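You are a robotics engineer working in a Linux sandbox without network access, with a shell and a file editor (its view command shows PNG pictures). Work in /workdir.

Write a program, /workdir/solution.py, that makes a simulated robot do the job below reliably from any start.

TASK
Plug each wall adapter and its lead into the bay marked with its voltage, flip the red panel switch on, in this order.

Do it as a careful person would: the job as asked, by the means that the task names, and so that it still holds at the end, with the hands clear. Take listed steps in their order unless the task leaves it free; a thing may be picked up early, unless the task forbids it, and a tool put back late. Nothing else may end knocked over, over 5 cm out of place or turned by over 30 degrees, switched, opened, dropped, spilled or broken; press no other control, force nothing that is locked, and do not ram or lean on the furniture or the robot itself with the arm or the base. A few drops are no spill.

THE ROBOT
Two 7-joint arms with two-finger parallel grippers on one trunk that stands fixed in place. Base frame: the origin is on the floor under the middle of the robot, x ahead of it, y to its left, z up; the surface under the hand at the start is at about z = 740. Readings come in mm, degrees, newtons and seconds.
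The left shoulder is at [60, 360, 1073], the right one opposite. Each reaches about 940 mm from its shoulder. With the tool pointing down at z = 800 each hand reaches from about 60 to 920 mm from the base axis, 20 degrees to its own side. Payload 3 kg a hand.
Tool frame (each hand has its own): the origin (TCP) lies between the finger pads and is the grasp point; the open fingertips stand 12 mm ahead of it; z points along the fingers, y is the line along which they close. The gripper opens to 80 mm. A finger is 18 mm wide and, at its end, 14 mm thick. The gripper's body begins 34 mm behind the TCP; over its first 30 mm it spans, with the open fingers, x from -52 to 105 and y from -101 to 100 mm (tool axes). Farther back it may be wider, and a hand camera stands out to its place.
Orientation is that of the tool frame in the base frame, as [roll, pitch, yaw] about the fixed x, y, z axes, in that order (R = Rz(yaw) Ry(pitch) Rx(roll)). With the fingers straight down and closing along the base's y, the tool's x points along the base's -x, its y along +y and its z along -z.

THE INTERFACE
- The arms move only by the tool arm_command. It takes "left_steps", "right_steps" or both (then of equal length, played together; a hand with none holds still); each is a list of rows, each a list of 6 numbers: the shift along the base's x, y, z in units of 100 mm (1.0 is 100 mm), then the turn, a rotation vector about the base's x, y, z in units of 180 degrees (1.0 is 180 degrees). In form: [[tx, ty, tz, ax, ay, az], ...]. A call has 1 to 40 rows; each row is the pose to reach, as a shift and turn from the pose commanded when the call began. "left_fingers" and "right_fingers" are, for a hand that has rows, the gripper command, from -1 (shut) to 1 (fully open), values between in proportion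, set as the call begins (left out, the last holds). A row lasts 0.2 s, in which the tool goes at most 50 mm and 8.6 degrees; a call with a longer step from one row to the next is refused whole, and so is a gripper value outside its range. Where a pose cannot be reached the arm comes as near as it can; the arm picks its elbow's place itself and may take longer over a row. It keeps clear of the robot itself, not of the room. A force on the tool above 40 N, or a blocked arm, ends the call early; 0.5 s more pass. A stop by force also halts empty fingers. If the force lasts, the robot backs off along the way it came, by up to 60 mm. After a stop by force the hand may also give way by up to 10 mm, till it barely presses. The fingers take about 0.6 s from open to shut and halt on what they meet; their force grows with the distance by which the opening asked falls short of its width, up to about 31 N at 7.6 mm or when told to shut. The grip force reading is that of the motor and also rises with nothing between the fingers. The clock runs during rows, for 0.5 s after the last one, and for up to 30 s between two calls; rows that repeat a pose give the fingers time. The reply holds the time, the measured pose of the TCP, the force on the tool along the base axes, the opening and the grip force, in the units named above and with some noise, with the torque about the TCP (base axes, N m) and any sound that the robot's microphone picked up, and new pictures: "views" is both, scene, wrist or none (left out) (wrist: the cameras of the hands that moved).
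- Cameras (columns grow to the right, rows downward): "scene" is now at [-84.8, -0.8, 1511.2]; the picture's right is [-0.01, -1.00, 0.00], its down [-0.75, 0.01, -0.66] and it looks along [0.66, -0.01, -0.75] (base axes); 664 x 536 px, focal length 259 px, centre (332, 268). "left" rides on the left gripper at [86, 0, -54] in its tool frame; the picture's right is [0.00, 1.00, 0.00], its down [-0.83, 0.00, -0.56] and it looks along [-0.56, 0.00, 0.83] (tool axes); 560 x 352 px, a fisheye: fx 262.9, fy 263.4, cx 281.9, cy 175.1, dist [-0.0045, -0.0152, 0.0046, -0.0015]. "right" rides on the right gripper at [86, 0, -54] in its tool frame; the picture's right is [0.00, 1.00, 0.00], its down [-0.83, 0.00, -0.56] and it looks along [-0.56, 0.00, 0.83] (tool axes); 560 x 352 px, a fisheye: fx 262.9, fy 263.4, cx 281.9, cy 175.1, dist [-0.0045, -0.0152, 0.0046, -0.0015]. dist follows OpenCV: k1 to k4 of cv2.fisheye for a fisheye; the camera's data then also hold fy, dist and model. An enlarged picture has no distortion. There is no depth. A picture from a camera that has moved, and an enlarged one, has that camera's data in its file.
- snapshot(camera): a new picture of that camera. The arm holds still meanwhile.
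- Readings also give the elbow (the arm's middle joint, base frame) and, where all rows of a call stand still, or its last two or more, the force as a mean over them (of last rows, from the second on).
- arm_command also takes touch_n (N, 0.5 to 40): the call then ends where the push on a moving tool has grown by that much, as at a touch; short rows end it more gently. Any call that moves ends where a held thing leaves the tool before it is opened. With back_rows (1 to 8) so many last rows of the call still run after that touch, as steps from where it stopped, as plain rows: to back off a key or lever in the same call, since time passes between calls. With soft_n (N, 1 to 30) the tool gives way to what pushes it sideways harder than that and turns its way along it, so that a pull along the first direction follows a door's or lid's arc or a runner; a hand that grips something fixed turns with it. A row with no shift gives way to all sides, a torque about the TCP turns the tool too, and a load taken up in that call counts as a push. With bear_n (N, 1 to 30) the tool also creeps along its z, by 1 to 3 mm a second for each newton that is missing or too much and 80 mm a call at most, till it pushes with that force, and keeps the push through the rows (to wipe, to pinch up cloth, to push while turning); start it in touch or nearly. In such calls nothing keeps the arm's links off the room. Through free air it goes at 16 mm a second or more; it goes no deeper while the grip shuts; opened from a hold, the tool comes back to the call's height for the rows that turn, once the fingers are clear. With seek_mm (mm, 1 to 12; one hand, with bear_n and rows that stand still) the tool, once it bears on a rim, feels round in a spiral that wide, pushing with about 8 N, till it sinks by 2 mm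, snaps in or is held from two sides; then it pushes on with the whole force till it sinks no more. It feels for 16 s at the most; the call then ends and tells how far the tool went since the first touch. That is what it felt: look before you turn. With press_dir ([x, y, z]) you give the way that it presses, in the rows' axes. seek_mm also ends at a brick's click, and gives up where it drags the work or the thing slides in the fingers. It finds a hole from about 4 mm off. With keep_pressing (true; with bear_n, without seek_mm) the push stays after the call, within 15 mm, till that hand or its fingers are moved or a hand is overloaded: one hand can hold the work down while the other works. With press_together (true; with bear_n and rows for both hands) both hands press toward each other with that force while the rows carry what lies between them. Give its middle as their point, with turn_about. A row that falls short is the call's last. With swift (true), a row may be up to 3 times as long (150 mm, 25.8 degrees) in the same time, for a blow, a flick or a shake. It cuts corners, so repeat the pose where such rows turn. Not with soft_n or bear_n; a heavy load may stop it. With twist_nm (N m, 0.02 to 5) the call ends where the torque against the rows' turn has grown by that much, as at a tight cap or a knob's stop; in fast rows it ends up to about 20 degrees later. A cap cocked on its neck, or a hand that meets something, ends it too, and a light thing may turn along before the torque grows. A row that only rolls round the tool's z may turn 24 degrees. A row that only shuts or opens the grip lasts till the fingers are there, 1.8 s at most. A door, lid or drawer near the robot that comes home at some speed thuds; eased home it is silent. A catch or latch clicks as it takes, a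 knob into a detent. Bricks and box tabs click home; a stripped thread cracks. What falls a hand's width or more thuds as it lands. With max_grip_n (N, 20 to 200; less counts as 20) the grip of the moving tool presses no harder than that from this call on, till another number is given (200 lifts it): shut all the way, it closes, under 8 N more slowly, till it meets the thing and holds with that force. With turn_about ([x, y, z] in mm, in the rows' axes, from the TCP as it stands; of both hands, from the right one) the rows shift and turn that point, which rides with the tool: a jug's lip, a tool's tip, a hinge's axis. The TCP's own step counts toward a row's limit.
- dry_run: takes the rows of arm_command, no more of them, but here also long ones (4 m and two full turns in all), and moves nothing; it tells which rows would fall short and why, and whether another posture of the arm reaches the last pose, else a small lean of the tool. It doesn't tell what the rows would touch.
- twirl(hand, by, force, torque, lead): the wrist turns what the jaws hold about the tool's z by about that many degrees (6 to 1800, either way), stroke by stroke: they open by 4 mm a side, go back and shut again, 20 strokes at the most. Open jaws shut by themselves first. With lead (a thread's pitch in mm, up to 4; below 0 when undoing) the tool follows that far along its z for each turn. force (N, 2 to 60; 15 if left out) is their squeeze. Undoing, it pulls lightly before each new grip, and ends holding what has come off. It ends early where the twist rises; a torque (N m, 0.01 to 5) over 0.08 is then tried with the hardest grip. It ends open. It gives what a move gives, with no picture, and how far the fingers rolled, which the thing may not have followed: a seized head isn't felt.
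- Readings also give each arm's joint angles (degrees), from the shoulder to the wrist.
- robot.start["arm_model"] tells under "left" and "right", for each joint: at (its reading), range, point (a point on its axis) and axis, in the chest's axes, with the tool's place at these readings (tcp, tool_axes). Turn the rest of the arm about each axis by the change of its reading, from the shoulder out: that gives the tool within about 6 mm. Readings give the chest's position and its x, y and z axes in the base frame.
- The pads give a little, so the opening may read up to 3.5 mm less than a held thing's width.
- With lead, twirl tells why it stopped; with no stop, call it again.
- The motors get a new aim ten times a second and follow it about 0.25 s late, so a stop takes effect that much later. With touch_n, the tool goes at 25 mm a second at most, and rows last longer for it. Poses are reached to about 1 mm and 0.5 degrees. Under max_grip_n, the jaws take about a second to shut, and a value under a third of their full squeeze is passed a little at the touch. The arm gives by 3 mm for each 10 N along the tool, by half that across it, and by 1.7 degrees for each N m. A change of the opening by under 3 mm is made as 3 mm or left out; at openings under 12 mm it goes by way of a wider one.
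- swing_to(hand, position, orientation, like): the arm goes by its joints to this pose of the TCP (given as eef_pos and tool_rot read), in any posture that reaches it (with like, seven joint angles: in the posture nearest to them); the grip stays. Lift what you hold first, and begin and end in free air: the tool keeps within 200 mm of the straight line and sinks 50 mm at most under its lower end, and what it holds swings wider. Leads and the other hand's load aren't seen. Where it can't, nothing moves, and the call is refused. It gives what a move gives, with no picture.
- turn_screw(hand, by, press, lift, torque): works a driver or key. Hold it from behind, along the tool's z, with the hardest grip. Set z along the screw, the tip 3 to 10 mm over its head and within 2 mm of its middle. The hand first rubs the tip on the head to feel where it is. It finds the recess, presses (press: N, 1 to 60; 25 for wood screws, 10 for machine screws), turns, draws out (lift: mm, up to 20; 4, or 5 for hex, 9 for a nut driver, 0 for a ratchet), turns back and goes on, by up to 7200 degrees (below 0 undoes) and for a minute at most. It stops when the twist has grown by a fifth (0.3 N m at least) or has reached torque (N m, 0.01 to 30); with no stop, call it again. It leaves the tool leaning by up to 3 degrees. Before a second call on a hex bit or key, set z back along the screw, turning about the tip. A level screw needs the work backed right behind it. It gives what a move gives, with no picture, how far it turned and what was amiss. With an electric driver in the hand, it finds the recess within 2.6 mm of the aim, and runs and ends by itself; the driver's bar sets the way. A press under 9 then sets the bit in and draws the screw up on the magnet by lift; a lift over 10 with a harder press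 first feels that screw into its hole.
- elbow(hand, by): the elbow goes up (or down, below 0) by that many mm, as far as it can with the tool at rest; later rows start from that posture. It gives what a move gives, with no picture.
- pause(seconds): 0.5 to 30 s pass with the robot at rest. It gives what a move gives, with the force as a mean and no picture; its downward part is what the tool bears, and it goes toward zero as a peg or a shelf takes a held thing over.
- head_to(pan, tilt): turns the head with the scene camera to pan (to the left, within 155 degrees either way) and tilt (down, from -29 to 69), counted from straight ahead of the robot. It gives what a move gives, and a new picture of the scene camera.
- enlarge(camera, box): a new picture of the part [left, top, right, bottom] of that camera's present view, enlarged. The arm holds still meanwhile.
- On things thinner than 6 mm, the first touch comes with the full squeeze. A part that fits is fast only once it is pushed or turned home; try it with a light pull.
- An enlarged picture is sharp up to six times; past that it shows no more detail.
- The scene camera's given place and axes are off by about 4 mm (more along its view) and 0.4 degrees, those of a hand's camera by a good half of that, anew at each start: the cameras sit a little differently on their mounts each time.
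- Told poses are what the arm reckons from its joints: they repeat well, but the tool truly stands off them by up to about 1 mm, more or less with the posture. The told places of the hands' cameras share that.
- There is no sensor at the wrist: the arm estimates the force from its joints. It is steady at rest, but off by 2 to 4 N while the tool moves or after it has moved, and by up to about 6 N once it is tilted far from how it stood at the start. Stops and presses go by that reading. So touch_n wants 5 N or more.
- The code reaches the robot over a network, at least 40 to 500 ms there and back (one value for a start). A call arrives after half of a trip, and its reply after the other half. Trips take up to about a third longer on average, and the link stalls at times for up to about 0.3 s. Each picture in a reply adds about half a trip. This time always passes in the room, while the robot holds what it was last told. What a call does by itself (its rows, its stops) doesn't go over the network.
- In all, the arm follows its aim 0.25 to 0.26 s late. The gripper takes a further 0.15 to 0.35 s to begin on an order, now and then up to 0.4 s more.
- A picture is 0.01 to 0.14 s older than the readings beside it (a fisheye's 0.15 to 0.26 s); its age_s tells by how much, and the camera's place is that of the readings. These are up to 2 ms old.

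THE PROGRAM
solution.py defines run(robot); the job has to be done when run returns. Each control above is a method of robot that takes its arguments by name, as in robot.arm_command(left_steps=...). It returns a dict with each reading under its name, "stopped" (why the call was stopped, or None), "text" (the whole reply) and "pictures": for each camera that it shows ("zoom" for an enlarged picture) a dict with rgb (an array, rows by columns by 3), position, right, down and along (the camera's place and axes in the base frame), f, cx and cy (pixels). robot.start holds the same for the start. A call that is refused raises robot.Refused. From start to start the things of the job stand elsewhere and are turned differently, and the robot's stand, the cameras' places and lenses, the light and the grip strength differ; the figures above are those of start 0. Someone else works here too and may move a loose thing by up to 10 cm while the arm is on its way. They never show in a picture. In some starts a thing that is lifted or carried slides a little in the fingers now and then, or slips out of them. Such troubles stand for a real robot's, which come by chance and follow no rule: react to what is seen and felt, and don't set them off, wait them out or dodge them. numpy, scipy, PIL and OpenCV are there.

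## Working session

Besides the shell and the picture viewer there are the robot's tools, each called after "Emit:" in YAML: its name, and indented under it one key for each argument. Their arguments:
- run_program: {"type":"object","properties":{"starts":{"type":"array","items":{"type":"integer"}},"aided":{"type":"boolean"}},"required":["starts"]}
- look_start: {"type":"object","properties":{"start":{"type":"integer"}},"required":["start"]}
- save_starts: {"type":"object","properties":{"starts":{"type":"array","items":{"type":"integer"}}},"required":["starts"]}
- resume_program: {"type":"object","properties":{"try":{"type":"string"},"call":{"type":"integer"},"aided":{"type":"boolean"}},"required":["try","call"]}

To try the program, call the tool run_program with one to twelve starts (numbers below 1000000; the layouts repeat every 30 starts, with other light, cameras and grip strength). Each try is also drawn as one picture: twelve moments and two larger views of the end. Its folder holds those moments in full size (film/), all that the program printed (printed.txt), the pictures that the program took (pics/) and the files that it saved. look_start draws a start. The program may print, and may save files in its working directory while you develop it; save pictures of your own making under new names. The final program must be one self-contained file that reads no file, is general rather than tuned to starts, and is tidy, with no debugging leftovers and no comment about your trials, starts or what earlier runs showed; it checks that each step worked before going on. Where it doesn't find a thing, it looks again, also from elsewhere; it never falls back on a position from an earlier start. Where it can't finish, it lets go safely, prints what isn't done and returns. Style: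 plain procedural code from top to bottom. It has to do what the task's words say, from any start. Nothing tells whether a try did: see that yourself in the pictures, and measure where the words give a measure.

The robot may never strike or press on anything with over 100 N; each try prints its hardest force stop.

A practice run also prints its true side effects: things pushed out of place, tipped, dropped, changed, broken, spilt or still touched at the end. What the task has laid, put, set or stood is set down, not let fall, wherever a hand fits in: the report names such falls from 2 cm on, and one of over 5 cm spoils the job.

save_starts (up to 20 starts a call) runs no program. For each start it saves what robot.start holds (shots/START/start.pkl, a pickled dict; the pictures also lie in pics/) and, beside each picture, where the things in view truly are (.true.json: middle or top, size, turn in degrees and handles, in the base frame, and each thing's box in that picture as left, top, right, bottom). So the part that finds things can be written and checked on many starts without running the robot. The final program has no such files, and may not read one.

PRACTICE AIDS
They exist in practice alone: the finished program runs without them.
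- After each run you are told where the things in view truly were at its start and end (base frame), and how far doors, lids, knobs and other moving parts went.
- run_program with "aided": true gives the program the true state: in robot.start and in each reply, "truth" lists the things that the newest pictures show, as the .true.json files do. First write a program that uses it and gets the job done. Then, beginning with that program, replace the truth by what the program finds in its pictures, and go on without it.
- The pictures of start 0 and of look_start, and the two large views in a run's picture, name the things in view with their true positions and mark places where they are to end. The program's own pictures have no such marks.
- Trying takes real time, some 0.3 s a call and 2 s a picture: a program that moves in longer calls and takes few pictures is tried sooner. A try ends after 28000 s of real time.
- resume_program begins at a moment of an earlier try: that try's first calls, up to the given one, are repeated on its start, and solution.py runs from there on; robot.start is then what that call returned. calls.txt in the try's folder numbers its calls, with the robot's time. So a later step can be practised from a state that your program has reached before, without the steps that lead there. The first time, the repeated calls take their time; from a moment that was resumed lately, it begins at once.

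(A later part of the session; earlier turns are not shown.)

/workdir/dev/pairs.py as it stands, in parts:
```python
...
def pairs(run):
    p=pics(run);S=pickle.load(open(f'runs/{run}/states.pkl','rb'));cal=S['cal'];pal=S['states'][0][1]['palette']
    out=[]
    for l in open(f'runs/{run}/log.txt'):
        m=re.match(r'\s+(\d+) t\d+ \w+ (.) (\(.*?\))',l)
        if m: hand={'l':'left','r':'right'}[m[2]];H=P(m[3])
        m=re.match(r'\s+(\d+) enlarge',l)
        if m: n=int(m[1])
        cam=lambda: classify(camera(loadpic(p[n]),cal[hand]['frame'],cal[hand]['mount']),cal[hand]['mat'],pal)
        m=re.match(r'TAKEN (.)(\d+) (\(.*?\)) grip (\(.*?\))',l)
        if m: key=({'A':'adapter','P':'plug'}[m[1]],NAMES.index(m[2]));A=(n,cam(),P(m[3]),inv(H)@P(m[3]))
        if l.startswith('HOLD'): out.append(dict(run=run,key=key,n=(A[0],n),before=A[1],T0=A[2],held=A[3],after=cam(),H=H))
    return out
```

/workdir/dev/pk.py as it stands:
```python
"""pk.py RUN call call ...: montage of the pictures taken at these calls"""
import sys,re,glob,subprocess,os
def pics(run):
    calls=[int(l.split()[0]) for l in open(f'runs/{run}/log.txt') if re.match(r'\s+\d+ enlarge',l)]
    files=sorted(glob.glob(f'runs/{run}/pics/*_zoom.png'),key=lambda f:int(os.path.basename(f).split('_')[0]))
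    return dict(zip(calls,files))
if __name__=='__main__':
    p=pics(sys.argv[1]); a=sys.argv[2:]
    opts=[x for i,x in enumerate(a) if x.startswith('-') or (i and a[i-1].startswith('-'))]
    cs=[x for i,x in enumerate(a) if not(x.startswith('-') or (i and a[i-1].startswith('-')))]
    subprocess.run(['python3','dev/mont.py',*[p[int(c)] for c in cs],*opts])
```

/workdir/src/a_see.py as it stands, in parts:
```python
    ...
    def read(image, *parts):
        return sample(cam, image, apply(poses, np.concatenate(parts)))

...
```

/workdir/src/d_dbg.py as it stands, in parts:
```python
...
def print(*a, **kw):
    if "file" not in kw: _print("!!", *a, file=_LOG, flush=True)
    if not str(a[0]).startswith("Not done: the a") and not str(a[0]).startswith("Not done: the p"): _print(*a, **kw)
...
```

Emit:
run_program:
  starts: [2,8,16,15,4,13,36,37,39,40,41,42]
  aided: true

```text
start 2: the program ran to its end; ended at 353 s after 188 calls; force stops 1, the hardest at 46 N; side effects: none; picture: runs/010_start2/film.png
truly, at the start (base frame, mm): five volt lead middle [378.0, 166.0, 743.0]; five volt wall adapter middle [492.0, 199.0, 754.0], turned -89.0 degrees; five volt barrel plug middle [510.0, 143.0, 745.0], turned -89.0 degrees; nine volt lead middle [360.0, 379.0, 743.0]; nine volt wall adapter middle [479.0, 368.0, 754.0], turned -111.0 degrees; nine volt barrel plug middle [476.0, 309.0, 745.0], turned -111.0 degrees; twelve volt lead middle [398.0, 51.0, 743.0]; twelve volt wall adapter middle [510.0, 92.0, 754.0], turned -85.0 degrees; twelve volt barrel plug middle [532.0, 38.0, 745.0], turned -85.0 degrees; fifteen volt lead middle [388.0, -142.0, 744.0]; fifteen volt wall adapter middle [507.0, -142.0, 754.0], turned -106.0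 degrees; fifteen volt barrel plug middle [509.0, -201.0, 745.0], turned -106.0 degrees; nineteen volt lead middle [412.0, -72.0, 743.0]; nineteen volt wall adapter middle [523.0, -27.0, 754.0], turned -84.0 degrees; nineteen volt barrel plug middle [546.0, -81.0, 745.0], turned -84.0 degrees; red panel switch middle [574.0, -237.0, 792.0], turned to -25.0 degrees (shut -25.0, open 25.0)
truly, at the end (base frame, mm): five volt lead middle [342.0, 180.0, 743.0]; five volt wall adapter middle [397.0, 247.0, 754.0], turned -86.0 degrees; five volt barrel plug middle [508.0, 143.0, 746.0], turned -95.0 degrees; nine volt lead middle [395.0, 214.0, 769.0]; nine volt wall adapter middle [563.0, 213.0, 780.0], turned -92.0 degrees; nine volt barrel plug middle [432.0, 299.0, 746.0], turned 111.0 degrees; twelve volt lead middle [398.0, 51.0, 743.0]; twelve volt wall adapter middle [510.0, 92.0, 754.0], turned -85.0 degrees; twelve volt barrel plug middle [532.0, 38.0, 745.0], turned -85.0 degrees; fifteen volt lead middle [388.0, -142.0, 744.0]; fifteen volt wall adapter middle [507.0, -142.0, 754.0], turned -106.0 degrees; fifteen volt barrel plug middle [509.0, -201.0, 745.0], turned -106.0 degrees; nineteen volt lead middle [412.0, -72.0, 743.0]; nineteen volt wall adapter middle [523.0, -27.0, 754.0], turned -84.0 degrees; nineteen volt barrel plug middle [546.0, -81.0, 745.0], turned -84.0 degrees; red panel switch middle [574.0, -237.0, 792.0], turned to -25.0 degrees (shut -25.0, open 25.0)
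truly, parts that move: red panel switch turns from -25 (shut) to 25 (open) degrees: -25 at the start, -25 to -25 on the way, -25 at the end
Trouble with the adapter for bay 5 from the switch: the left hand ended 53 mm and 2 degrees off: stopped in row 7 (left hand): the force on the tool passed its limit at 46 N (the readings are from after the stop); the commanded pose is now the measured one
Trouble with the lead for bay 4 from the switch: no free stretch of it shows
Trouble with the plug for bay 4 from the switch: there is no room for the hand
Trouble with the plug for bay 4 from the switch: the fingers met something on the way down
Trouble with the plug for bay 4 from the switch: it doesn't show between the fingers
Trouble with the lead for bay 4 from the switch: no free stretch of it shows
Trouble with the plug for bay 4 from the switch: it doesn't show between the fingers
Trouble with the lead for bay 4 from the switch: no free stretch of it shows
Trouble with the plug for bay 4 from the switch: it doesn't show between the fingers
Trouble with the lead for bay 4 from the switch: the left hand ended 33 mm and 0 degrees off: None
Stopped: the left hand ended 32 mm and 0 degrees off: None
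Not done: the switch isn't on

start 8: the program ran to its end; ended at 819 s after 448 calls; force stops 0; side effects: none; picture: runs/010_start8/film.png
truly, at the start (base frame, mm): five volt lead middle [356.0, 142.0, 743.0]; five volt wall adapter middle [458.0, 202.0, 754.0], turned -75.0 degrees; five volt barrel plug middle [490.0, 153.0, 745.0], turned -75.0 degrees; nine volt lead middle [366.0, 381.0, 743.0]; nine volt wall adapter middle [483.0, 360.0, 754.0], turned -116.0 degrees; nine volt barrel plug middle [474.0, 302.0, 745.0], turned -116.0 degrees; twelve volt lead middle [360.0, 45.0, 743.0]; twelve volt wall adapter middle [467.0, 96.0, 754.0], turned -81.0 degrees; twelve volt barrel plug middle [494.0, 43.0, 745.0], turned -81.0 degrees; fifteen volt lead middle [371.0, -231.0, 743.0]; fifteen volt wall adapter middle [484.0, -195.0, 754.0], turned -88.0 degrees; fifteen volt barrel plug middle [504.0, -250.0, 745.0], turned -88.0 degrees; nineteen volt lead middle [383.0, -71.0, 743.0]; nineteen volt wall adapter middle [488.0, -14.0, 754.0], turned -77.0 degrees; nineteen volt barrel plug middle [517.0, -65.0, 745.0], turned -77.0 degrees; red panel switch middle [574.0, -237.0, 792.0], turned to -25.0 degrees (shut -25.0, open 25.0)
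truly, at the end (base frame, mm): five volt lead middle [453.0, 306.0, 759.0]; five volt wall adapter middle [564.0, 323.0, 780.0], turned -90.0 degrees; five volt barrel plug middle [582.0, 272.0, 780.0], turned -91.0 degrees; nine volt lead middle [543.0, 241.0, 776.0]; nine volt wall adapter middle [564.0, 212.0, 780.0], turned -90.0 degrees; nine volt barrel plug middle [582.0, 160.0, 780.0], turned 90.0 degrees; twelve volt lead middle [453.0, 80.0, 759.0]; twelve volt wall adapter middle [564.0, 99.0, 780.0], turned -90.0 degrees; twelve volt barrel plug middle [582.0, 48.0, 780.0], turned -90.0 degrees; fifteen volt lead middle [375.0, -157.0, 745.0]; fifteen volt wall adapter middle [444.0, -159.0, 765.0], turned -90.0 degrees; fifteen volt barrel plug middle [502.0, -246.0, 746.0], turned -133.0 degrees; nineteen volt lead middle [465.0, -161.0, 775.0]; nineteen volt wall adapter middle [563.0, -125.0, 780.0], turned -88.0 degrees; nineteen volt barrel plug middle [580.0, -175.0, 780.0], turned 87.0 degrees; red panel switch middle [574.0, -237.0, 812.0], turned to 24.9 degrees (shut -25.0, open 25.0)
truly, parts that move: red panel switch turns from -25 (shut) to 25 (open) degrees: -25 at the start, -25 to 24.9 on the way, 24.9 at the end
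Trouble with the plug for bay 1 from the switch: it slipped out of the fingers
Trouble with the adapter for bay 2 from the switch: it stopped 1.3 mm short
Trouble with the adapter for bay 2 from the switch: it doesn't show between the fingers
Trouble with the adapter for bay 4 from the switch: it slipped out of the fingers
LIMIT; plugged 8
Done: all is plugged in and the switch is on

start 16: the program ran to its end; ended at 514 s after 321 calls; force stops 0; side effects: none; picture: runs/010_start16/film.png
truly, at the start (base frame, mm): five volt lead middle [326.0, 192.0, 743.0]; five volt wall adapter middle [444.0, 208.0, 754.0], turned -98.0 degrees; five volt barrel plug middle [454.0, 150.0, 745.0], turned -98.0 degrees; nine volt lead middle [378.0, 255.0, 744.0]; nine volt wall adapter middle [480.0, 315.0, 754.0], turned -75.0 degrees; nine volt barrel plug middle [512.0, 265.0, 745.0], turned -76.0 degrees; twelve volt lead middle [376.0, 55.0, 743.0]; twelve volt wall adapter middle [490.0, 91.0, 754.0], turned -88.0 degrees; twelve volt barrel plug middle [509.0, 36.0, 745.0], turned -88.0 degrees; fifteen volt lead middle [393.0, -256.0, 743.0]; fifteen volt wall adapter middle [476.0, -171.0, 754.0], turned -60.0 degrees; fifteen volt barrel plug middle [519.0, -210.0, 745.0], turned -60.0 degrees; nineteen volt lead middle [414.0, -101.0, 743.0]; nineteen volt wall adapter middle [508.0, -28.0, 754.0], turned -68.0 degrees; nineteen volt barrel plug middle [545.0, -73.0, 745.0], turned -68.0 degrees; red panel switch middle [574.0, -237.0, 792.0], turned to -25.0 degrees (shut -25.0, open 25.0)
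truly, at the end (base frame, mm): five volt lead middle [455.0, 280.0, 757.0]; five volt wall adapter middle [564.0, 324.0, 780.0], turned -90.0 degrees; five volt barrel plug middle [582.0, 271.0, 779.0], turned -87.0 degrees; nine volt lead middle [462.0, 166.0, 769.0]; nine volt wall adapter middle [564.0, 212.0, 780.0], turned -90.0 degrees; nine volt barrel plug middle [582.0, 160.0, 780.0], turned 89.0 degrees; twelve volt lead middle [453.0, 80.0, 759.0]; twelve volt wall adapter middle [564.0, 100.0, 780.0], turned -90.0 degrees; twelve volt barrel plug middle [582.0, 48.0, 780.0], turned -90.0 degrees; fifteen volt lead middle [453.0, -35.0, 758.0]; fifteen volt wall adapter middle [564.0, -12.0, 780.0], turned -90.0 degrees; fifteen volt barrel plug middle [582.0, -64.0, 780.0], turned -90.0 degrees; nineteen volt lead middle [466.0, -175.0, 771.0]; nineteen volt wall adapter middle [564.0, -124.0, 780.0], turned -90.0 degrees; nineteen volt barrel plug middle [582.0, -176.0, 780.0], turned 91.0 degrees; red panel switch middle [574.0, -237.0, 812.0], turned to 24.9 degrees (shut -25.0, open 25.0)
truly, parts that move: red panel switch turns from -25 (shut) to 25 (open) degrees: -25 at the start, -25 to 24.9 on the way, 24.9 at the end
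Trouble with the plug for bay 4 from the switch: it doesn't show between the fingers
Trouble with the lead for bay 5 from the switch: the fingers shut to 0.0 mm
Done: all is plugged in and the switch is on

start 15: the program ran to its end; ended at 493 s after 289 calls; force stops 0; side effects: none; picture: runs/010_start15/film.png
truly, at the start (base frame, mm): five volt lead middle [383.0, 240.0, 743.0]; five volt wall adapter middle [501.0, 255.0, 754.0], turned -98.0 degrees; five volt barrel plug middle [510.0, 197.0, 745.0], turned -98.0 degrees; nine volt lead middle [438.0, 320.0, 743.0]; nine volt wall adapter middle [541.0, 380.0, 754.0], turned -75.0 degrees; nine volt barrel plug middle [572.0, 331.0, 745.0], turned -75.0 degrees; twelve volt lead middle [432.0, 114.0, 743.0]; twelve volt wall adapter middle [548.0, 143.0, 754.0], turned -91.0 degrees; twelve volt barrel plug middle [564.0, 87.0, 745.0], turned -91.0 degrees; fifteen volt lead middle [424.0, -115.0, 743.0]; fifteen volt wall adapter middle [542.0, -132.0, 754.0], turned -114.0 degrees; fifteen volt barrel plug middle [535.0, -191.0, 745.0], turned -114.0 degrees; nineteen volt lead middle [404.0, -10.0, 743.0]; nineteen volt wall adapter middle [521.0, 10.0, 754.0], turned -95.0 degrees; nineteen volt barrel plug middle [533.0, -47.0, 745.0], turned -95.0 degrees; red panel switch middle [624.0, -187.0, 792.0], turned to -25.0 degrees (shut -25.0, open 25.0)
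truly, at the end (base frame, mm): five volt lead middle [515.0, 305.0, 762.0]; five volt wall adapter middle [614.0, 374.0, 780.0], turned -90.0 degrees; five volt barrel plug middle [632.0, 322.0, 779.0], turned -89.0 degrees; nine volt lead middle [508.0, 239.0, 768.0]; nine volt wall adapter middle [614.0, 261.0, 780.0], turned -90.0 degrees; nine volt barrel plug middle [632.0, 210.0, 780.0], turned 91.0 degrees; twelve volt lead middle [502.0, 132.0, 759.0]; twelve volt wall adapter middle [614.0, 150.0, 780.0], turned -90.0 degrees; twelve volt barrel plug middle [631.0, 98.0, 780.0], turned -89.0 degrees; fifteen volt lead middle [504.0, -6.0, 758.0]; fifteen volt wall adapter middle [614.0, 37.0, 780.0], turned -88.0 degrees; fifteen volt barrel plug middle [632.0, -14.0, 780.0], turned -89.0 degrees; nineteen volt lead middle [567.0, -113.0, 771.0]; nineteen volt wall adapter middle [624.0, -86.0, 754.0], turned 0.0 degrees; nineteen volt barrel plug middle [632.0, -126.0, 780.0], turned -92.0 degrees; red panel switch middle [624.0, -187.0, 792.0], turned to -25.0 degrees (shut -25.0, open 25.0)
truly, parts that move: red panel switch turns from -25 (shut) to 25 (open) degrees: -25 at the start, -25 to -25 on the way, -25 at the end
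Trouble with the adapter for bay 1 from the switch: it doesn't show between the fingers
Trouble with the plug for bay 1 from the switch: the fingers met something on the way down
Not done: the switch isn't on

start 4: the program ran to its end; ended at 458 s after 282 calls; force stops 0; side effects: none; picture: runs/010_start4/film.png
truly, at the start (base frame, mm): five volt lead middle [342.0, 133.0, 743.0]; five volt wall adapter middle [457.0, 164.0, 754.0], turned -90.0 degrees; five volt barrel plug middle [475.0, 108.0, 745.0], turned -90.0 degrees; nine volt lead middle [409.0, 307.0, 743.0]; nine volt wall adapter middle [527.0, 317.0, 754.0], turned -101.0 degrees; nine volt barrel plug middle [534.0, 258.0, 745.0], turned -101.0 degrees; twelve volt lead middle [410.0, 37.0, 743.0]; twelve volt wall adapter middle [527.0, 60.0, 754.0], turned -94.0 degrees; twelve volt barrel plug middle [541.0, 3.0, 745.0], turned -94.0 degrees; fifteen volt lead middle [418.0, -224.0, 743.0]; fifteen volt wall adapter middle [534.0, -251.0, 754.0], turned -119.0 degrees; fifteen volt barrel plug middle [523.0, -309.0, 745.0], turned -119.0 degrees; nineteen volt lead middle [421.0, -65.0, 743.0]; nineteen volt wall adapter middle [539.0, -52.0, 754.0], turned -99.0 degrees; nineteen volt barrel plug middle [548.0, -110.0, 745.0], turned -99.0 degrees; red panel switch middle [624.0, -287.0, 792.0], turned to -25.0 degrees (shut -25.0, open 25.0)
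truly, at the end (base frame, mm): five volt lead middle [516.0, 209.0, 759.0]; five volt wall adapter middle [614.0, 274.0, 780.0], turned -90.0 degrees; five volt barrel plug middle [632.0, 222.0, 780.0], turned -90.0 degrees; nine volt lead middle [512.0, 141.0, 771.0]; nine volt wall adapter middle [615.0, 162.0, 780.0], turned -90.0 degrees; nine volt barrel plug middle [632.0, 110.0, 780.0], turned 90.0 degrees; twelve volt lead middle [503.0, 32.0, 759.0]; twelve volt wall adapter middle [614.0, 50.0, 780.0], turned -90.0 degrees; twelve volt barrel plug middle [632.0, -2.0, 780.0], turned -90.0 degrees; fifteen volt lead middle [503.0, -91.0, 758.0]; fifteen volt wall adapter middle [614.0, -61.0, 780.0], turned -91.0 degrees; fifteen volt barrel plug middle [632.0, -114.0, 780.0], turned -90.0 degrees; nineteen volt lead middle [514.0, -222.0, 771.0]; nineteen volt wall adapter middle [614.0, -174.0, 780.0], turned -90.0 degrees; nineteen volt barrel plug middle [632.0, -226.0, 780.0], turned 91.0 degrees; red panel switch middle [624.0, -287.0, 812.0], turned to 24.9 degrees (shut -25.0, open 25.0)
truly, parts that move: red panel switch turns from -25 (shut) to 25 (open) degrees: -25 at the start, -25 to 24.9 on the way, 24.9 at the end
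Done: all is plugged in and the switch is on

start 13: the program ran to its end; ended at 253 s after 139 calls; force stops 2, the hardest at 60 N; side effects: fifteen volt lead is still touched; picture: runs/010_start13/film.png
truly, at the start (base frame, mm): five volt lead middle [447.0, 55.0, 743.0]; five volt wall adapter middle [554.0, 108.0, 754.0], turned -79.0 degrees; five volt barrel plug middle [582.0, 57.0, 745.0], turned -79.0 degrees; nine volt lead middle [448.0, 237.0, 743.0]; nine volt wall adapter middle [566.0, 251.0, 754.0], turned -99.0 degrees; nine volt barrel plug middle [575.0, 193.0, 745.0], turned -99.0 degrees; twelve volt lead middle [431.0, -49.0, 743.0]; twelve volt wall adapter middle [540.0, -1.0, 754.0], turned -82.0 degrees; twelve volt barrel plug middle [565.0, -54.0, 745.0], turned -82.0 degrees; fifteen volt lead middle [448.0, -237.0, 743.0]; fifteen volt wall adapter middle [566.0, -217.0, 754.0], turned -96.0 degrees; fifteen volt barrel plug middle [577.0, -275.0, 745.0], turned -96.0 degrees; nineteen volt lead middle [425.0, -152.0, 743.0]; nineteen volt wall adapter middle [536.0, -108.0, 754.0], turned -84.0 degrees; nineteen volt barrel plug middle [560.0, -162.0, 745.0], turned -84.0 degrees; red panel switch middle [674.0, -337.0, 792.0], turned to -25.0 degrees (shut -25.0, open 25.0)
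truly, at the end (base frame, mm): five volt lead middle [447.0, 55.0, 743.0]; five volt wall adapter middle [554.0, 108.0, 754.0], turned -79.0 degrees; five volt barrel plug middle [582.0, 57.0, 745.0], turned -79.0 degrees; nine volt lead middle [448.0, 237.0, 743.0]; nine volt wall adapter middle [566.0, 251.0, 754.0], turned -99.0 degrees; nine volt barrel plug middle [575.0, 193.0, 745.0], turned -99.0 degrees; twelve volt lead middle [553.0, -17.0, 759.0]; twelve volt wall adapter middle [664.0, 1.0, 780.0], turned -91.0 degrees; twelve volt barrel plug middle [682.0, -52.0, 780.0], turned -90.0 degrees; fifteen volt lead middle [628.0, -181.0, 835.0]; fifteen volt wall adapter middle [664.0, -113.0, 781.0], turned -89.0 degrees; fifteen volt barrel plug middle [681.0, -168.0, 780.0], turned -76.0 degrees; nineteen volt lead middle [504.0, -181.0, 752.0]; nineteen volt wall adapter middle [664.0, -223.0, 781.0], turned -92.0 degrees; nineteen volt barrel plug middle [544.0, -194.0, 746.0], turned -66.0 degrees; red panel switch middle [674.0, -337.0, 792.0], turned to -25.0 degrees (shut -25.0, open 25.0)
truly, parts that move: red panel switch turns from -25 (shut) to 25 (open) degrees: -25 at the start, -25 to -25 on the way, -25 at the end
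Trouble with the adapter for bay 1 from the switch: the right hand ended 42 mm and 2 degrees off: stopped in row 5 (right hand): the force on the tool passed its limit at 44 N (the readings are from after the stop); the commanded pose is now the measured one
Stopped: the right hand ended 36 mm and 2 degrees off: stopped in row 2 (right hand): the force on the tool passed its limit at 60 N (the readings are from after the stop); the commanded pose is now the measured one
Not done: the switch isn't on

start 36: the program ran to its end; ended at 514 s after 311 calls; force stops 1, the hardest at 40 N; side effects: none; picture: runs/010_start36/film.png
truly, at the start (base frame, mm): five volt lead middle [378.0, 118.0, 743.0]; five volt wall adapter middle [492.0, 153.0, 754.0], turned -88.0 degrees; five volt barrel plug middle [511.0, 98.0, 745.0], turned -88.0 degrees; nine volt lead middle [414.0, 330.0, 743.0]; nine volt wall adapter middle [527.0, 294.0, 754.0], turned -123.0 degrees; nine volt barrel plug middle [512.0, 237.0, 745.0], turned -123.0 degrees; twelve volt lead middle [459.0, 26.0, 743.0]; twelve volt wall adapter middle [575.0, 51.0, 754.0], turned -94.0 degrees; twelve volt barrel plug middle [589.0, -6.0, 745.0], turned -94.0 degrees; fifteen volt lead middle [435.0, -252.0, 743.0]; fifteen volt wall adapter middle [553.0, -261.0, 754.0], turned -110.0 degrees; fifteen volt barrel plug middle [551.0, -319.0, 745.0], turned -110.0 degrees; nineteen volt lead middle [379.0, -154.0, 743.0]; nineteen volt wall adapter middle [485.0, -100.0, 754.0], turned -79.0 degrees; nineteen volt barrel plug middle [513.0, -151.0, 745.0], turned -79.0 degrees; red panel switch middle [624.0, -287.0, 792.0], turned to -25.0 degrees (shut -25.0, open 25.0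)
truly, at the end (base frame, mm): five volt lead middle [504.0, 261.0, 759.0]; five volt wall adapter middle [614.0, 273.0, 780.0], turned -89.0 degrees; five volt barrel plug middle [632.0, 223.0, 780.0], turned -93.0 degrees; nine volt lead middle [598.0, 191.0, 800.0]; nine volt wall adapter middle [614.0, 162.0, 779.0], turned -90.0 degrees; nine volt barrel plug middle [632.0, 111.0, 780.0], turned 87.0 degrees; twelve volt lead middle [502.0, 29.0, 759.0]; twelve volt wall adapter middle [613.0, 50.0, 780.0], turned -90.0 degrees; twelve volt barrel plug middle [632.0, -2.0, 780.0], turned -90.0 degrees; fifteen volt lead middle [507.0, -74.0, 756.0]; fifteen volt wall adapter middle [614.0, -62.0, 780.0], turned -90.0 degrees; fifteen volt barrel plug middle [632.0, -114.0, 780.0], turned -90.0 degrees; nineteen volt lead middle [508.0, -181.0, 756.0]; nineteen volt wall adapter middle [614.0, -174.0, 779.0], turned -90.0 degrees; nineteen volt barrel plug middle [632.0, -226.0, 780.0], turned -90.0 degrees; red panel switch middle [624.0, -287.0, 812.0], turned to 24.9 degrees (shut -25.0, open 25.0)
truly, parts that move: red panel switch turns from -25 (shut) to 25 (open) degrees: -25 at the start, -25 to 24.9 on the way, 24.9 at the end
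Trouble with the plug for bay 1 from the switch: the fingers met something on the way down
Trouble with the plug for bay 1 from the switch: the fingers met something on the way down
Trouble with the adapter for bay 2 from the switch: it slipped out of the fingers
Trouble with the plug for bay 5 from the switch: it doesn't show between the fingers
Done: all is plugged in and the switch is on

start 37: the program ran to its end; ended at 779 s after 444 calls; force stops 0; side effects: none; picture: runs/010_start37/film.png
truly, at the start (base frame, mm): five volt lead middle [498.0, 200.0, 743.0]; five volt wall adapter middle [615.0, 221.0, 754.0], turned -95.0 degrees; five volt barrel plug middle [628.0, 164.0, 745.0], turned -95.0 degrees; nine volt lead middle [504.0, 301.0, 743.0]; nine volt wall adapter middle [619.0, 331.0, 754.0], turned -91.0 degrees; nine volt barrel plug middle [635.0, 275.0, 745.0], turned -91.0 degrees; twelve volt lead middle [445.0, 62.0, 743.0]; twelve volt wall adapter middle [559.0, 98.0, 754.0], turned -88.0 degrees; twelve volt barrel plug middle [578.0, 42.0, 745.0], turned -88.0 degrees; fifteen volt lead middle [489.0, -137.0, 743.0]; fifteen volt wall adapter middle [606.0, -161.0, 754.0], turned -117.0 degrees; fifteen volt barrel plug middle [596.0, -219.0, 745.0], turned -117.0 degrees; nineteen volt lead middle [452.0, -45.0, 743.0]; nineteen volt wall adapter middle [564.0, -5.0, 754.0], turned -86.0 degrees; nineteen volt barrel plug middle [585.0, -60.0, 745.0], turned -86.0 degrees; red panel switch middle [674.0, -237.0, 792.0], turned to -25.0 degrees (shut -25.0, open 25.0)
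truly, at the end (base frame, mm): five volt lead middle [460.0, 204.0, 743.0]; five volt wall adapter middle [615.0, 221.0, 754.0], turned -95.0 degrees; five volt barrel plug middle [545.0, 163.0, 746.0], turned -78.0 degrees; nine volt lead middle [477.0, 306.0, 743.0]; nine volt wall adapter middle [544.0, 380.0, 754.0], turned -90.0 degrees; nine volt barrel plug middle [635.0, 274.0, 746.0], turned -93.0 degrees; twelve volt lead middle [553.0, 82.0, 759.0]; twelve volt wall adapter middle [665.0, 100.0, 780.0], turned -90.0 degrees; twelve volt barrel plug middle [682.0, 48.0, 780.0], turned -90.0 degrees; fifteen volt lead middle [607.0, -104.0, 775.0]; fifteen volt wall adapter middle [664.0, -13.0, 780.0], turned -89.0 degrees; fifteen volt barrel plug middle [682.0, -64.0, 780.0], turned -89.0 degrees; nineteen volt lead middle [421.0, -73.0, 743.0]; nineteen volt wall adapter middle [543.0, -16.0, 754.0], turned -90.0 degrees; nineteen volt barrel plug middle [544.0, -112.0, 745.0], turned -88.0 degrees; red panel switch middle [674.0, -237.0, 812.0], turned to 24.9 degrees (shut -25.0, open 25.0)
truly, parts that move: red panel switch turns from -25 (shut) to 25 (open) degrees: -25 at the start, -25 to 24.9 on the way, 24.9 at the end
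Trouble with the adapter for bay 1 from the switch: it stopped 2.1 mm short
Trouble with the adapter for bay 1 from the switch: it stopped 2.4 mm short
Trouble with the adapter for bay 1 from the switch: it stopped 2.3 mm short
Trouble with the adapter for bay 1 from the switch: it stopped 2.3 mm short
LIMIT; plugged 4
Done: all is plugged in and the switch is on

start 39: the program ran to its end; ended at 294 s after 171 calls; force stops 2, the hardest at 45 N; side effects: five volt lead is still touched; picture: runs/010_start39/film.png
truly, at the start (base frame, mm): five volt lead middle [481.0, 158.0, 743.0]; five volt wall adapter middle [579.0, 202.0, 754.0], turned -66.0 degrees; five volt barrel plug middle [618.0, 158.0, 745.0], turned -66.0 degrees; nine volt lead middle [482.0, 376.0, 743.0]; nine volt wall adapter middle [601.0, 378.0, 754.0], turned -105.0 degrees; nine volt barrel plug middle [603.0, 319.0, 745.0], turned -105.0 degrees; twelve volt lead middle [409.0, 79.0, 743.0]; twelve volt wall adapter middle [526.0, 101.0, 754.0], turned -95.0 degrees; twelve volt barrel plug middle [539.0, 43.0, 745.0], turned -95.0 degrees; fifteen volt lead middle [466.0, -229.0, 743.0]; fifteen volt wall adapter middle [539.0, -136.0, 754.0], turned -54.0 degrees; fifteen volt barrel plug middle [587.0, -170.0, 745.0], turned -54.0 degrees; nineteen volt lead middle [480.0, -30.0, 743.0]; nineteen volt wall adapter middle [596.0, -6.0, 754.0], turned -93.0 degrees; nineteen volt barrel plug middle [610.0, -63.0, 745.0], turned -93.0 degrees; red panel switch middle [674.0, -237.0, 792.0], turned to -25.0 degrees (shut -25.0, open 25.0)
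truly, at the end (base frame, mm): five volt lead middle [585.0, 316.0, 851.0]; five volt wall adapter middle [663.0, 324.0, 781.0], turned -90.0 degrees; five volt barrel plug middle [681.0, 273.0, 782.0], turned -93.0 degrees; nine volt lead middle [509.0, 269.0, 762.0]; nine volt wall adapter middle [664.0, 213.0, 779.0], turned -91.0 degrees; nine volt barrel plug middle [545.0, 361.0, 745.0], turned -86.0 degrees; twelve volt lead middle [553.0, 82.0, 759.0]; twelve volt wall adapter middle [664.0, 100.0, 780.0], turned -90.0 degrees; twelve volt barrel plug middle [682.0, 48.0, 780.0], turned -90.0 degrees; fifteen volt lead middle [466.0, -229.0, 743.0]; fifteen volt wall adapter middle [539.0, -136.0, 754.0], turned -54.0 degrees; fifteen volt barrel plug middle [587.0, -170.0, 745.0], turned -54.0 degrees; nineteen volt lead middle [480.0, -30.0, 743.0]; nineteen volt wall adapter middle [596.0, -6.0, 754.0], turned -93.0 degrees; nineteen volt barrel plug middle [610.0, -63.0, 745.0], turned -93.0 degrees; red panel switch middle [674.0, -237.0, 792.0], turned to -25.0 degrees (shut -25.0, open 25.0)
truly, parts that move: red panel switch turns from -25 (shut) to 25 (open) degrees: -25 at the start, -25 to -25 on the way, -25 at the end
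Trouble with the plug for bay 4 from the switch: it doesn't show between the fingers
Trouble with the plug for bay 4 from the switch: the left hand ended 11 mm and 2 degrees off: None
Stopped: the left hand ended 23 mm and 1 degrees off: stopped in row 2 (left hand): the force on the tool passed its limit at 43 N (the readings are from after the stop); the commanded pose is now the measured one
Not done: the switch isn't on

start 40: the program ran to its end; ended at 485 s after 305 calls; force stops 0; side effects: none; picture: runs/010_start40/film.png
truly, at the start (base frame, mm): five volt lead middle [504.0, 124.0, 743.0]; five volt wall adapter middle [614.0, 171.0, 754.0], turned -83.0 degrees; five volt barrel plug middle [639.0, 117.0, 745.0], turned -83.0 degrees; nine volt lead middle [411.0, 268.0, 743.0]; nine volt wall adapter middle [528.0, 288.0, 754.0], turned -96.0 degrees; nine volt barrel plug middle [540.0, 230.0, 745.0], turned -96.0 degrees; twelve volt lead middle [463.0, -2.0, 743.0]; twelve volt wall adapter middle [569.0, 53.0, 754.0], turned -78.0 degrees; twelve volt barrel plug middle [597.0, 2.0, 745.0], turned -78.0 degrees; fifteen volt lead middle [478.0, -251.0, 743.0]; fifteen volt wall adapter middle [592.0, -218.0, 754.0], turned -89.0 degrees; fifteen volt barrel plug middle [611.0, -274.0, 745.0], turned -89.0 degrees; nineteen volt lead middle [509.0, -193.0, 744.0]; nineteen volt wall adapter middle [579.0, -97.0, 754.0], turned -52.0 degrees; nineteen volt barrel plug middle [628.0, -131.0, 745.0], turned -52.0 degrees; red panel switch middle [674.0, -287.0, 792.0], turned to -25.0 degrees (shut -25.0, open 25.0)
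truly, at the end (base frame, mm): five volt lead middle [566.0, 205.0, 764.0]; five volt wall adapter middle [664.0, 274.0, 780.0], turned -90.0 degrees; five volt barrel plug middle [682.0, 222.0, 780.0], turned -90.0 degrees; nine volt lead middle [558.0, 138.0, 768.0]; nine volt wall adapter middle [664.0, 162.0, 780.0], turned -90.0 degrees; nine volt barrel plug middle [682.0, 110.0, 780.0], turned 89.0 degrees; twelve volt lead middle [553.0, 31.0, 759.0]; twelve volt wall adapter middle [664.0, 50.0, 780.0], turned -90.0 degrees; twelve volt barrel plug middle [682.0, -2.0, 780.0], turned -90.0 degrees; fifteen volt lead middle [564.0, -133.0, 761.0]; fifteen volt wall adapter middle [664.0, -63.0, 780.0], turned -88.0 degrees; fifteen volt barrel plug middle [681.0, -115.0, 779.0], turned -87.0 degrees; nineteen volt lead middle [544.0, -197.0, 755.0]; nineteen volt wall adapter middle [664.0, -174.0, 779.0], turned -90.0 degrees; nineteen volt barrel plug middle [542.0, -92.0, 747.0], turned 10.0 degrees; red panel switch middle [674.0, -287.0, 792.0], turned to -25.0 degrees (shut -25.0, open 25.0)
truly, parts that move: red panel switch turns from -25 (shut) to 25 (open) degrees: -25 at the start, -25 to -25 on the way, -25 at the end
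Trouble with the plug for bay 1 from the switch: it isn't where it was
Trouble with the lead for bay 1 from the switch: no free stretch of it shows
Trouble with the lead for bay 1 from the switch: no free stretch of it shows
Trouble with the lead for bay 1 from the switch: no free stretch of it shows
Trouble with the lead for bay 1 from the switch: no free stretch of it shows
Trouble with the lead for bay 1 from the switch: no free stretch of it shows
Not done: the switch isn't on

start 41: the program ran to its end; ended at 486 s after 296 calls; force stops 0; side effects: none; picture: runs/010_start41/film.png
truly, at the start (base frame, mm): five volt lead middle [320.0, 153.0, 743.0]; five volt wall adapter middle [438.0, 171.0, 754.0], turned -97.0 degrees; five volt barrel plug middle [449.0, 114.0, 745.0], turned -97.0 degrees; nine volt lead middle [403.0, 312.0, 743.0]; nine volt wall adapter middle [519.0, 288.0, 754.0], turned -117.0 degrees; nine volt barrel plug middle [510.0, 230.0, 745.0], turned -117.0 degrees; twelve volt lead middle [323.0, 26.0, 743.0]; twelve volt wall adapter middle [439.0, 51.0, 754.0], turned -94.0 degrees; twelve volt barrel plug middle [453.0, -6.0, 745.0], turned -94.0 degrees; fifteen volt lead middle [380.0, -326.0, 743.0]; fifteen volt wall adapter middle [462.0, -240.0, 754.0], turned -59.0 degrees; fifteen volt barrel plug middle [506.0, -279.0, 745.0], turned -59.0 degrees; nineteen volt lead middle [332.0, -86.0, 743.0]; nineteen volt wall adapter middle [447.0, -57.0, 754.0], turned -92.0 degrees; nineteen volt barrel plug middle [463.0, -114.0, 745.0], turned -92.0 degrees; red panel switch middle [574.0, -287.0, 792.0], turned to -25.0 degrees (shut -25.0, open 25.0)
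truly, at the end (base frame, mm): five volt lead middle [455.0, 224.0, 758.0]; five volt wall adapter middle [564.0, 274.0, 780.0], turned -90.0 degrees; five volt barrel plug middle [580.0, 221.0, 780.0], turned -88.0 degrees; nine volt lead middle [430.0, 179.0, 769.0]; nine volt wall adapter middle [564.0, 162.0, 780.0], turned -90.0 degrees; nine volt barrel plug middle [437.0, 219.0, 750.0], turned -171.0 degrees; twelve volt lead middle [453.0, 32.0, 759.0]; twelve volt wall adapter middle [564.0, 50.0, 780.0], turned -90.0 degrees; twelve volt barrel plug middle [582.0, -2.0, 780.0], turned -90.0 degrees; fifteen volt lead middle [463.0, -125.0, 767.0]; fifteen volt wall adapter middle [564.0, -62.0, 779.0], turned -90.0 degrees; fifteen volt barrel plug middle [582.0, -114.0, 779.0], turned -90.0 degrees; nineteen volt lead middle [457.0, -186.0, 767.0]; nineteen volt wall adapter middle [564.0, -174.0, 779.0], turned -90.0 degrees; nineteen volt barrel plug middle [582.0, -226.0, 780.0], turned 90.0 degrees; red panel switch middle [574.0, -287.0, 792.0], turned to -25.0 degrees (shut -25.0, open 25.0)
truly, parts that move: red panel switch turns from -25 (shut) to 25 (open) degrees: -25 at the start, -25 to -25 on the way, -25 at the end
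Trouble with the plug for bay 4 from the switch: it doesn't show between the fingers
Trouble with the plug for bay 4 from the switch: it doesn't show between the fingers
Trouble with the lead for bay 4 from the switch: the left hand ended 109 mm and 5 degrees off: None
Stopped: the left hand ended 26 mm and 2 degrees off: None
Not done: the switch isn't on

start 42: the program ran to its end; ended at 121 s after 76 calls; force stops 2, the hardest at 58 N; side effects: five volt lead is still touched; picture: runs/010_start42/film.png
truly, at the start (base frame, mm): five volt lead middle [463.0, 181.0, 743.0]; five volt wall adapter middle [579.0, 207.0, 754.0], turned -93.0 degrees; five volt barrel plug middle [593.0, 150.0, 745.0], turned -93.0 degrees; nine volt lead middle [346.0, 252.0, 739.0]; nine volt wall adapter middle [452.0, 304.0, 754.0], turned -79.0 degrees; nine volt barrel plug middle [480.0, 253.0, 745.0], turned -79.0 degrees; twelve volt lead middle [486.0, 78.0, 743.0]; twelve volt wall adapter middle [603.0, 102.0, 754.0], turned -94.0 degrees; twelve volt barrel plug middle [617.0, 45.0, 745.0], turned -94.0 degrees; fifteen volt lead middle [423.0, -129.0, 743.0]; fifteen volt wall adapter middle [541.0, -121.0, 754.0], turned -102.0 degrees; fifteen volt barrel plug middle [547.0, -180.0, 745.0], turned -102.0 degrees; nineteen volt lead middle [479.0, -30.0, 743.0]; nineteen volt wall adapter middle [595.0, -7.0, 754.0], turned -94.0 degrees; nineteen volt barrel plug middle [609.0, -64.0, 745.0], turned -94.0 degrees; red panel switch middle [674.0, -237.0, 792.0], turned to -25.0 degrees (shut -25.0, open 25.0)
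truly, at the end (base frame, mm): five volt lead middle [637.0, 248.0, 823.0]; five volt wall adapter middle [664.0, 323.0, 781.0], turned -89.0 degrees; five volt barrel plug middle [681.0, 266.0, 778.0], turned -72.0 degrees; nine volt lead middle [545.0, 173.0, 750.0]; nine volt wall adapter middle [664.0, 213.0, 781.0], turned -92.0 degrees; nine volt barrel plug middle [489.0, 253.0, 746.0], turned 46.0 degrees; twelve volt lead middle [486.0, 78.0, 743.0]; twelve volt wall adapter middle [603.0, 102.0, 754.0], turned -94.0 degrees; twelve volt barrel plug middle [617.0, 45.0, 745.0], turned -94.0 degrees; fifteen volt lead middle [423.0, -129.0, 743.0]; fifteen volt wall adapter middle [541.0, -121.0, 754.0], turned -102.0 degrees; fifteen volt barrel plug middle [547.0, -180.0, 745.0], turned -102.0 degrees; nineteen volt lead middle [479.0, -30.0, 743.0]; nineteen volt wall adapter middle [595.0, -7.0, 754.0], turned -94.0 degrees; nineteen volt barrel plug middle [609.0, -64.0, 745.0], turned -94.0 degrees; red panel switch middle [674.0, -237.0, 792.0], turned to -25.0 degrees (shut -25.0, open 25.0)
truly, parts that move: red panel switch turns from -25 (shut) to 25 (open) degrees: -25 at the start, -25 to -25 on the way, -25 at the end
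Trouble with the adapter for bay 4 from the switch: the left hand ended 52 mm and 3 degrees off: stopped in row 5 (left hand): the force on the tool passed its limit at 46 N (the readings are from after the stop); the commanded pose is now the measured one
Stopped: the left hand ended 43 mm and 2 degrees off: stopped in row 2 (left hand): the force on the tool passed its limit at 58 N (the readings are from after the stop); the commanded pose is now the measured one
Not done: the switch isn't on
```

```bash
cd /workdir && cat > dev/lg.py <<'EOF'
"""compact log: lg.py RUN [from to] [-j]   (-j: jobs, surveys and troubles only)"""
import sys,re
a=[x for x in sys.argv[1:] if x[0]!='-']
L=open(f'runs/{a[0]}/log.txt').read().split('\n');lo,hi=(int(a[1]),int(a[2])) if len(a)>1 else (0,1e9)
n=0;out=[];last={}
for l in L:
    m=re.match(r'\s+(\d+) ',l)
    if m:n=int(m[1])
    if l.startswith('SURVEY'):
        now=dict((k,(s,[float(v) for v in p.split()])) for k,s,p in re.findall(r'([AP]\d+)([*^]?)\(([^)]*)\)',l))
        ch=[k for k in now if k not in last or now[k][0]!=last[k][0] or max(abs(x-y) for x,y in zip(now[k][1],last[k][1]))>(3 if now[k][0] else 6)]
        l='SV@%d '%n+' '.join('%s%s(%s)'%(k,now[k][0],' '.join('%.0f'%v for v in now[k][1])) for k in ch)+(' '+l[l.index('MISSING'):] if 'MISSING' in l else '');last=now
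    if not lo<=n<=hi or "enlarge {'camera': 'scene'" in l or 'Not done' in l: continue
    if '-j' in sys.argv and not l.startswith(('SV','JOB','!!','LIMIT','SWITCH')): continue
    if l.strip().startswith('off') and out: out[-1]+=' '+re.sub(r'\s+',' ',l.strip()).split(' rest')[0];continue
    if l.strip().startswith('off'):continue
    if 'enlarge' in l: l=l.split('{')[0]
    if ' swi ' in l: l=l.split('{')[0]+(l.split('}')[1] if '}' in l else '')
    l=re.sub(r"'(left|right)_fingers': [-\d.]+","f",l).replace(', ',' ').replace("'",'')
    if '-q' not in sys.argv: l=re.sub(r' q \[[^]]*\]','',l)
    l=re.sub(r'press_dir: \[[^]]*\]','',l).replace('(the readings are from after the stop); the commanded pose is now the measured one','').replace(' from the switch','').replace('Trouble with the ','')
    if l.startswith('JOB') and out and '-j' in sys.argv: out[-1]+='  -> '+l[4:].replace('(False,)','aside').replace('(True,)','IN').replace('(','').replace(')','');continue
    out.append(l.strip())
print('\n'.join(x[:250] for x in out))
EOF
python3 dev/lg.py 010_start42 -j;python3 dev/lg.py 010_start42 58 100; ls runs/010_start42/film
```

```text
SV@22 A19(-99 230 -4) A15(-153 116 -12) A12(-91 340 -4) A9(-242 542 11) A5(-116 444 -3) P19(-85 173 -4) P15(-145 57 -10) P12(-77 282 -4) P9(-215 491 11) P5(-101 387 -3)  -> A5 IN for 5
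SV@40 A5*(-29 -0 0) P5(-100 387 -24)  -> P5 IN for 5
SV@58 P5*(-11 -0 -3)  -> A9 IN for 9
!! adapter for bay 4: the left hand ended 52 mm and 3 degrees off: stopped in row 5 (left hand): the force on the tool passed its limit at 46 N
!! Stopped: the left hand ended 43 mm and 2 degrees off: stopped in row 2 (left hand): the force on the tool passed its limit at 58 N
SV@58 P5*(-11 -0 -3)
JOB (A9 (True,)) for 9
59 swing_to REFUSED it found no way there; nothing moved
60 t96 arm l (-251.8 539.1 934.8 y10.8 l30.0 r-0.1) F [-0.1 0.3 0.1] w 18.3 off [ 0.2 -0.4 -0.2] 0.1
61 t97 arm l (-251.6 539.3 820.7 y10.7 l30.0 r-0.0) F [1.0 0.5 0.0] w 53.3 {f} off [ 0.4 -0.2 0.3] 0.1
62 enlarge
63 t98 arm l (-252.4 538.4 791.8 y11.2 l30.0 r-0.1) F [-0.8 0.5 0.9] w 53.3 off [ 0.3 -0.6 -0.6] 0.1
64 t101 arm l (-252.1 538.8 758.4 y11.2 l29.9 r-0.1) F [-0.1 0.3 -0.4] w 53.3 {touch_n: 9} off [ 0.6 -0.2 0. ] 0.1
65 t103 arm l (-252.2 538.9 758.5 y11.2 l29.9 r-0.1) F [-0.3 0.3 -0.4] w 41.7 {f}
66 enlarge
TAKEN A9 (-242.7 541.0 754.0 y10.9 l-0.0 r0.0) grip (-9.5 -0.4 4.7 y0.4 l29.7 r-0.2) was (-242.9 540.9 754.0 y11.1 l-0.0 r0.0) true [-241.8  540.3  754. ] yaw -79.0 tilt 90
67 t107 arm l (-84.3 448.9 794.8 y0.6 l29.6 r-0.1) F [0.0 -0.3 -1.3] w 41.7 off [-0.3 0.3 -0.7] 0.3
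68 enlarge
HOLD A9 (-74.6 449.1 790.5 y0.3 l-0.3 r-0.0) grip (-9.5 -0.4 4.7 y0.4 l29.7 r-0.2) true [-73.7 448.5 791. ] yaw -90.0 tilt 90
69 t109 arm l (-63.9 448.4 784.6 y0.6 l29.6 r-0.1) F [-0.3 1.1 -1.0] w 41.7 off [ 0.1 -0.2 -0.1] 0.3
70 t111 arm l (-52.7 448.4 784.5 y0.9 l29.6 r-0.1) F [-4.3 2.6 -0.5] w 41.7 {touch_n: 11} off [-0.7 -0.2 -0.2] 0.6
71 t114 arm l (-39.6 448.6 784.6 y1.0 l29.4 r-0.1) F [-24.8 7.2 1.5] w 41.7 {touch_n: 38} [heard: snap] off [-7.6 0.1 0.1] 0.2
72 t114 arm l (-39.6 448.6 784.6 y1.0 l29.5 r-0.1) F [-1.1 0.8 -0.8] w 41.7 {touch_n: 38} off [0. 0. 0.] 0.1
73 t116 arm l (-39.6 448.5 784.7 y1.0 l29.5 r-0.1) F [-0.2 0.2 0.2] w 52.6 {f}
74 t118 arm l (-46.9 457.5 884.8 y3.4 l28.1 r-1.9) F [-2.1 2.7 -4.3] w 52.9  [stopped in row 5 (left hand): the force on the tool passed its limit at 46 N ] off [ -7.3 9. -50.2] 2.6
!! adapter for bay 4: the left hand ended 52 mm and 3 degrees off: stopped in row 5 (left hand): the force on the tool passed its limit at 46 N
75 t119 arm l (-47.0 457.2 883.6 y3.1 l28.2 r-1.7) F [-1.7 1.8 -3.2] w 52.9 {f}
76 t121 arm l (-54.5 460.1 892.6 y4.8 l26.6 r-3.5) F [-2.0 2.1 -7.6] w 52.8  [stopped in row 2 (left hand): the force on the tool passed its limit at 58 N ] off [ -7.5 3. -42.4] 2.4
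!! Stopped: the left hand ended 43 mm and 2 degrees off: stopped in row 2 (left hand): the force on the tool passed its limit at 58 N

00_0s.png
01_15s.png
02_26s.png
03_39s.png
04_50s.png
05_62s.png
06_68s.png
07_78s.png
08_90s.png
09_101s.png
10_114s.png
11_121s.png
```

View /workdir/runs/010_start42/film.png

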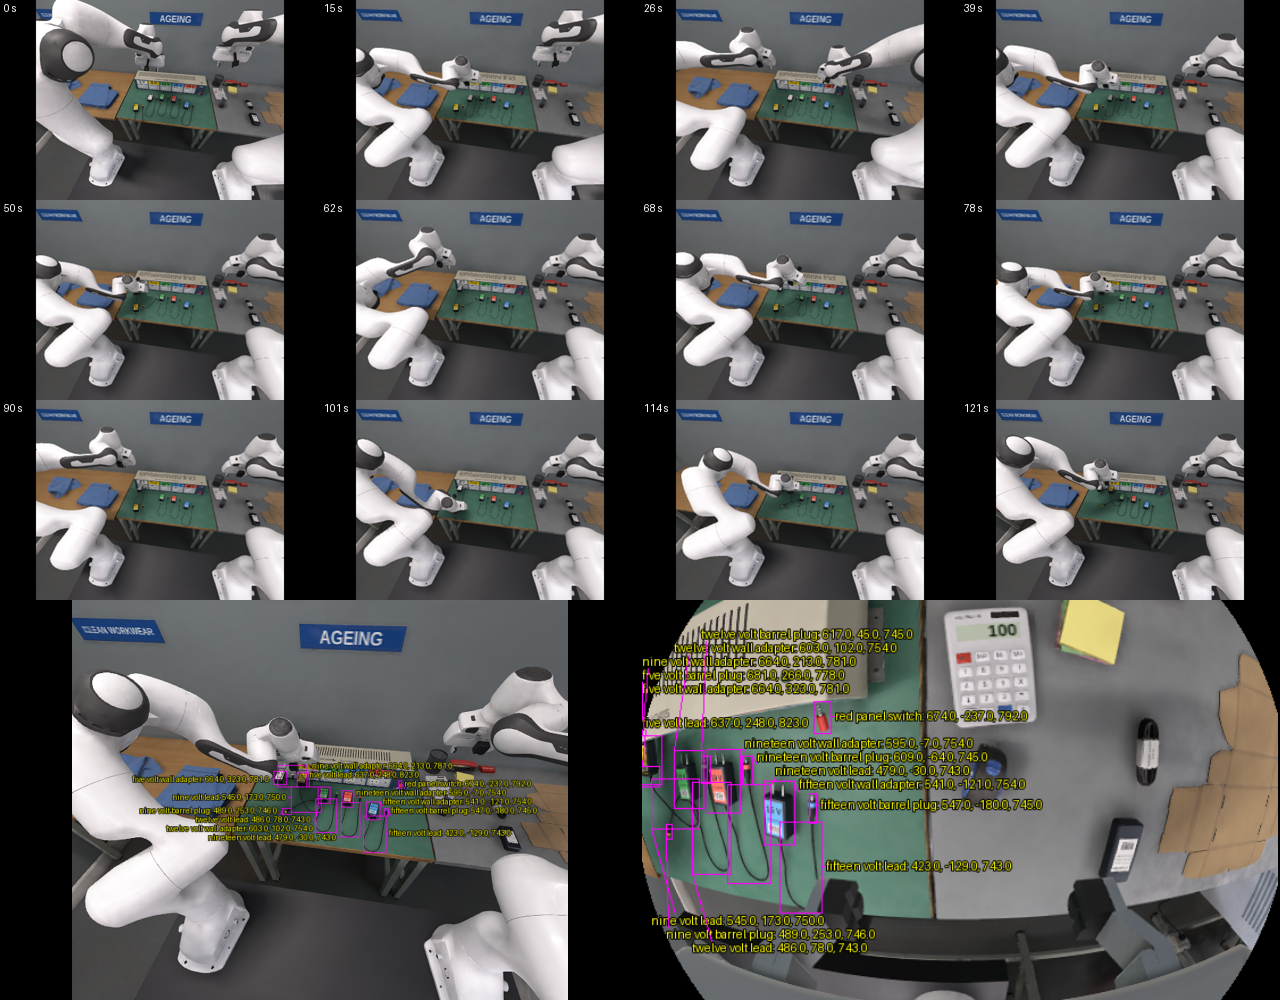

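```bash
cd /workdir && python3 dev/pk.py 010_start42 57 62 68 -c 3 -w 560; cat dev/mont.py; ls runs/010_start42/pics | tail -8
```

```text
import sys, cv2, numpy as np
def mont(files, out, cols=3, rot=False, w=640):
    ims=[]
    for f in files:
        im=cv2.imread(f) if isinstance(f,str) else f
        if im is None: continue
        if rot and (not isinstance(f,str) or 'scene' not in f): im=im[::-1,::-1].copy()
        s=w/im.shape[1]
        im=cv2.resize(im,None,fx=s,fy=s,interpolation=cv2.INTER_CUBIC if s>1 else cv2.INTER_AREA)
        if isinstance(f,str): cv2.putText(im,f.split('/')[-1],(5,18),0,0.5,(0,255,255),1)
        ims.append(im)
    rows=[]
    for i in range(0,len(ims),cols):
        r=ims[i:i+cols]; h=max(x.shape[0] for x in r)
        r=[np.pad(x,((0,h-x.shape[0]),(0,w-x.shape[1]),(0,0))) for x in r]
        r+= [np.zeros((h,w,3),np.uint8)]*(cols-len(r))
        rows.append(np.hstack(r))
    cv2.imwrite(out,np.vstack(rows))
if __name__=='__main__':
    import argparse
    a=argparse.ArgumentParser(); a.add_argument('files',nargs='+'); a.add_argument('-o',default='/workdir/dev/m.png'); a.add_argument('-c',type=int,default=3); a.add_argument('-r',action='store_true'); a.add_argument('-w',type=int,default=640)
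    a=a.parse_args(); mont(a.files,a.o,a.c,a.r,a.w)
073_zoom.json
073_zoom.png
078_zoom.json
078_zoom.png
083_zoom.json
083_zoom.png
086_zoom.json
086_zoom.png
```

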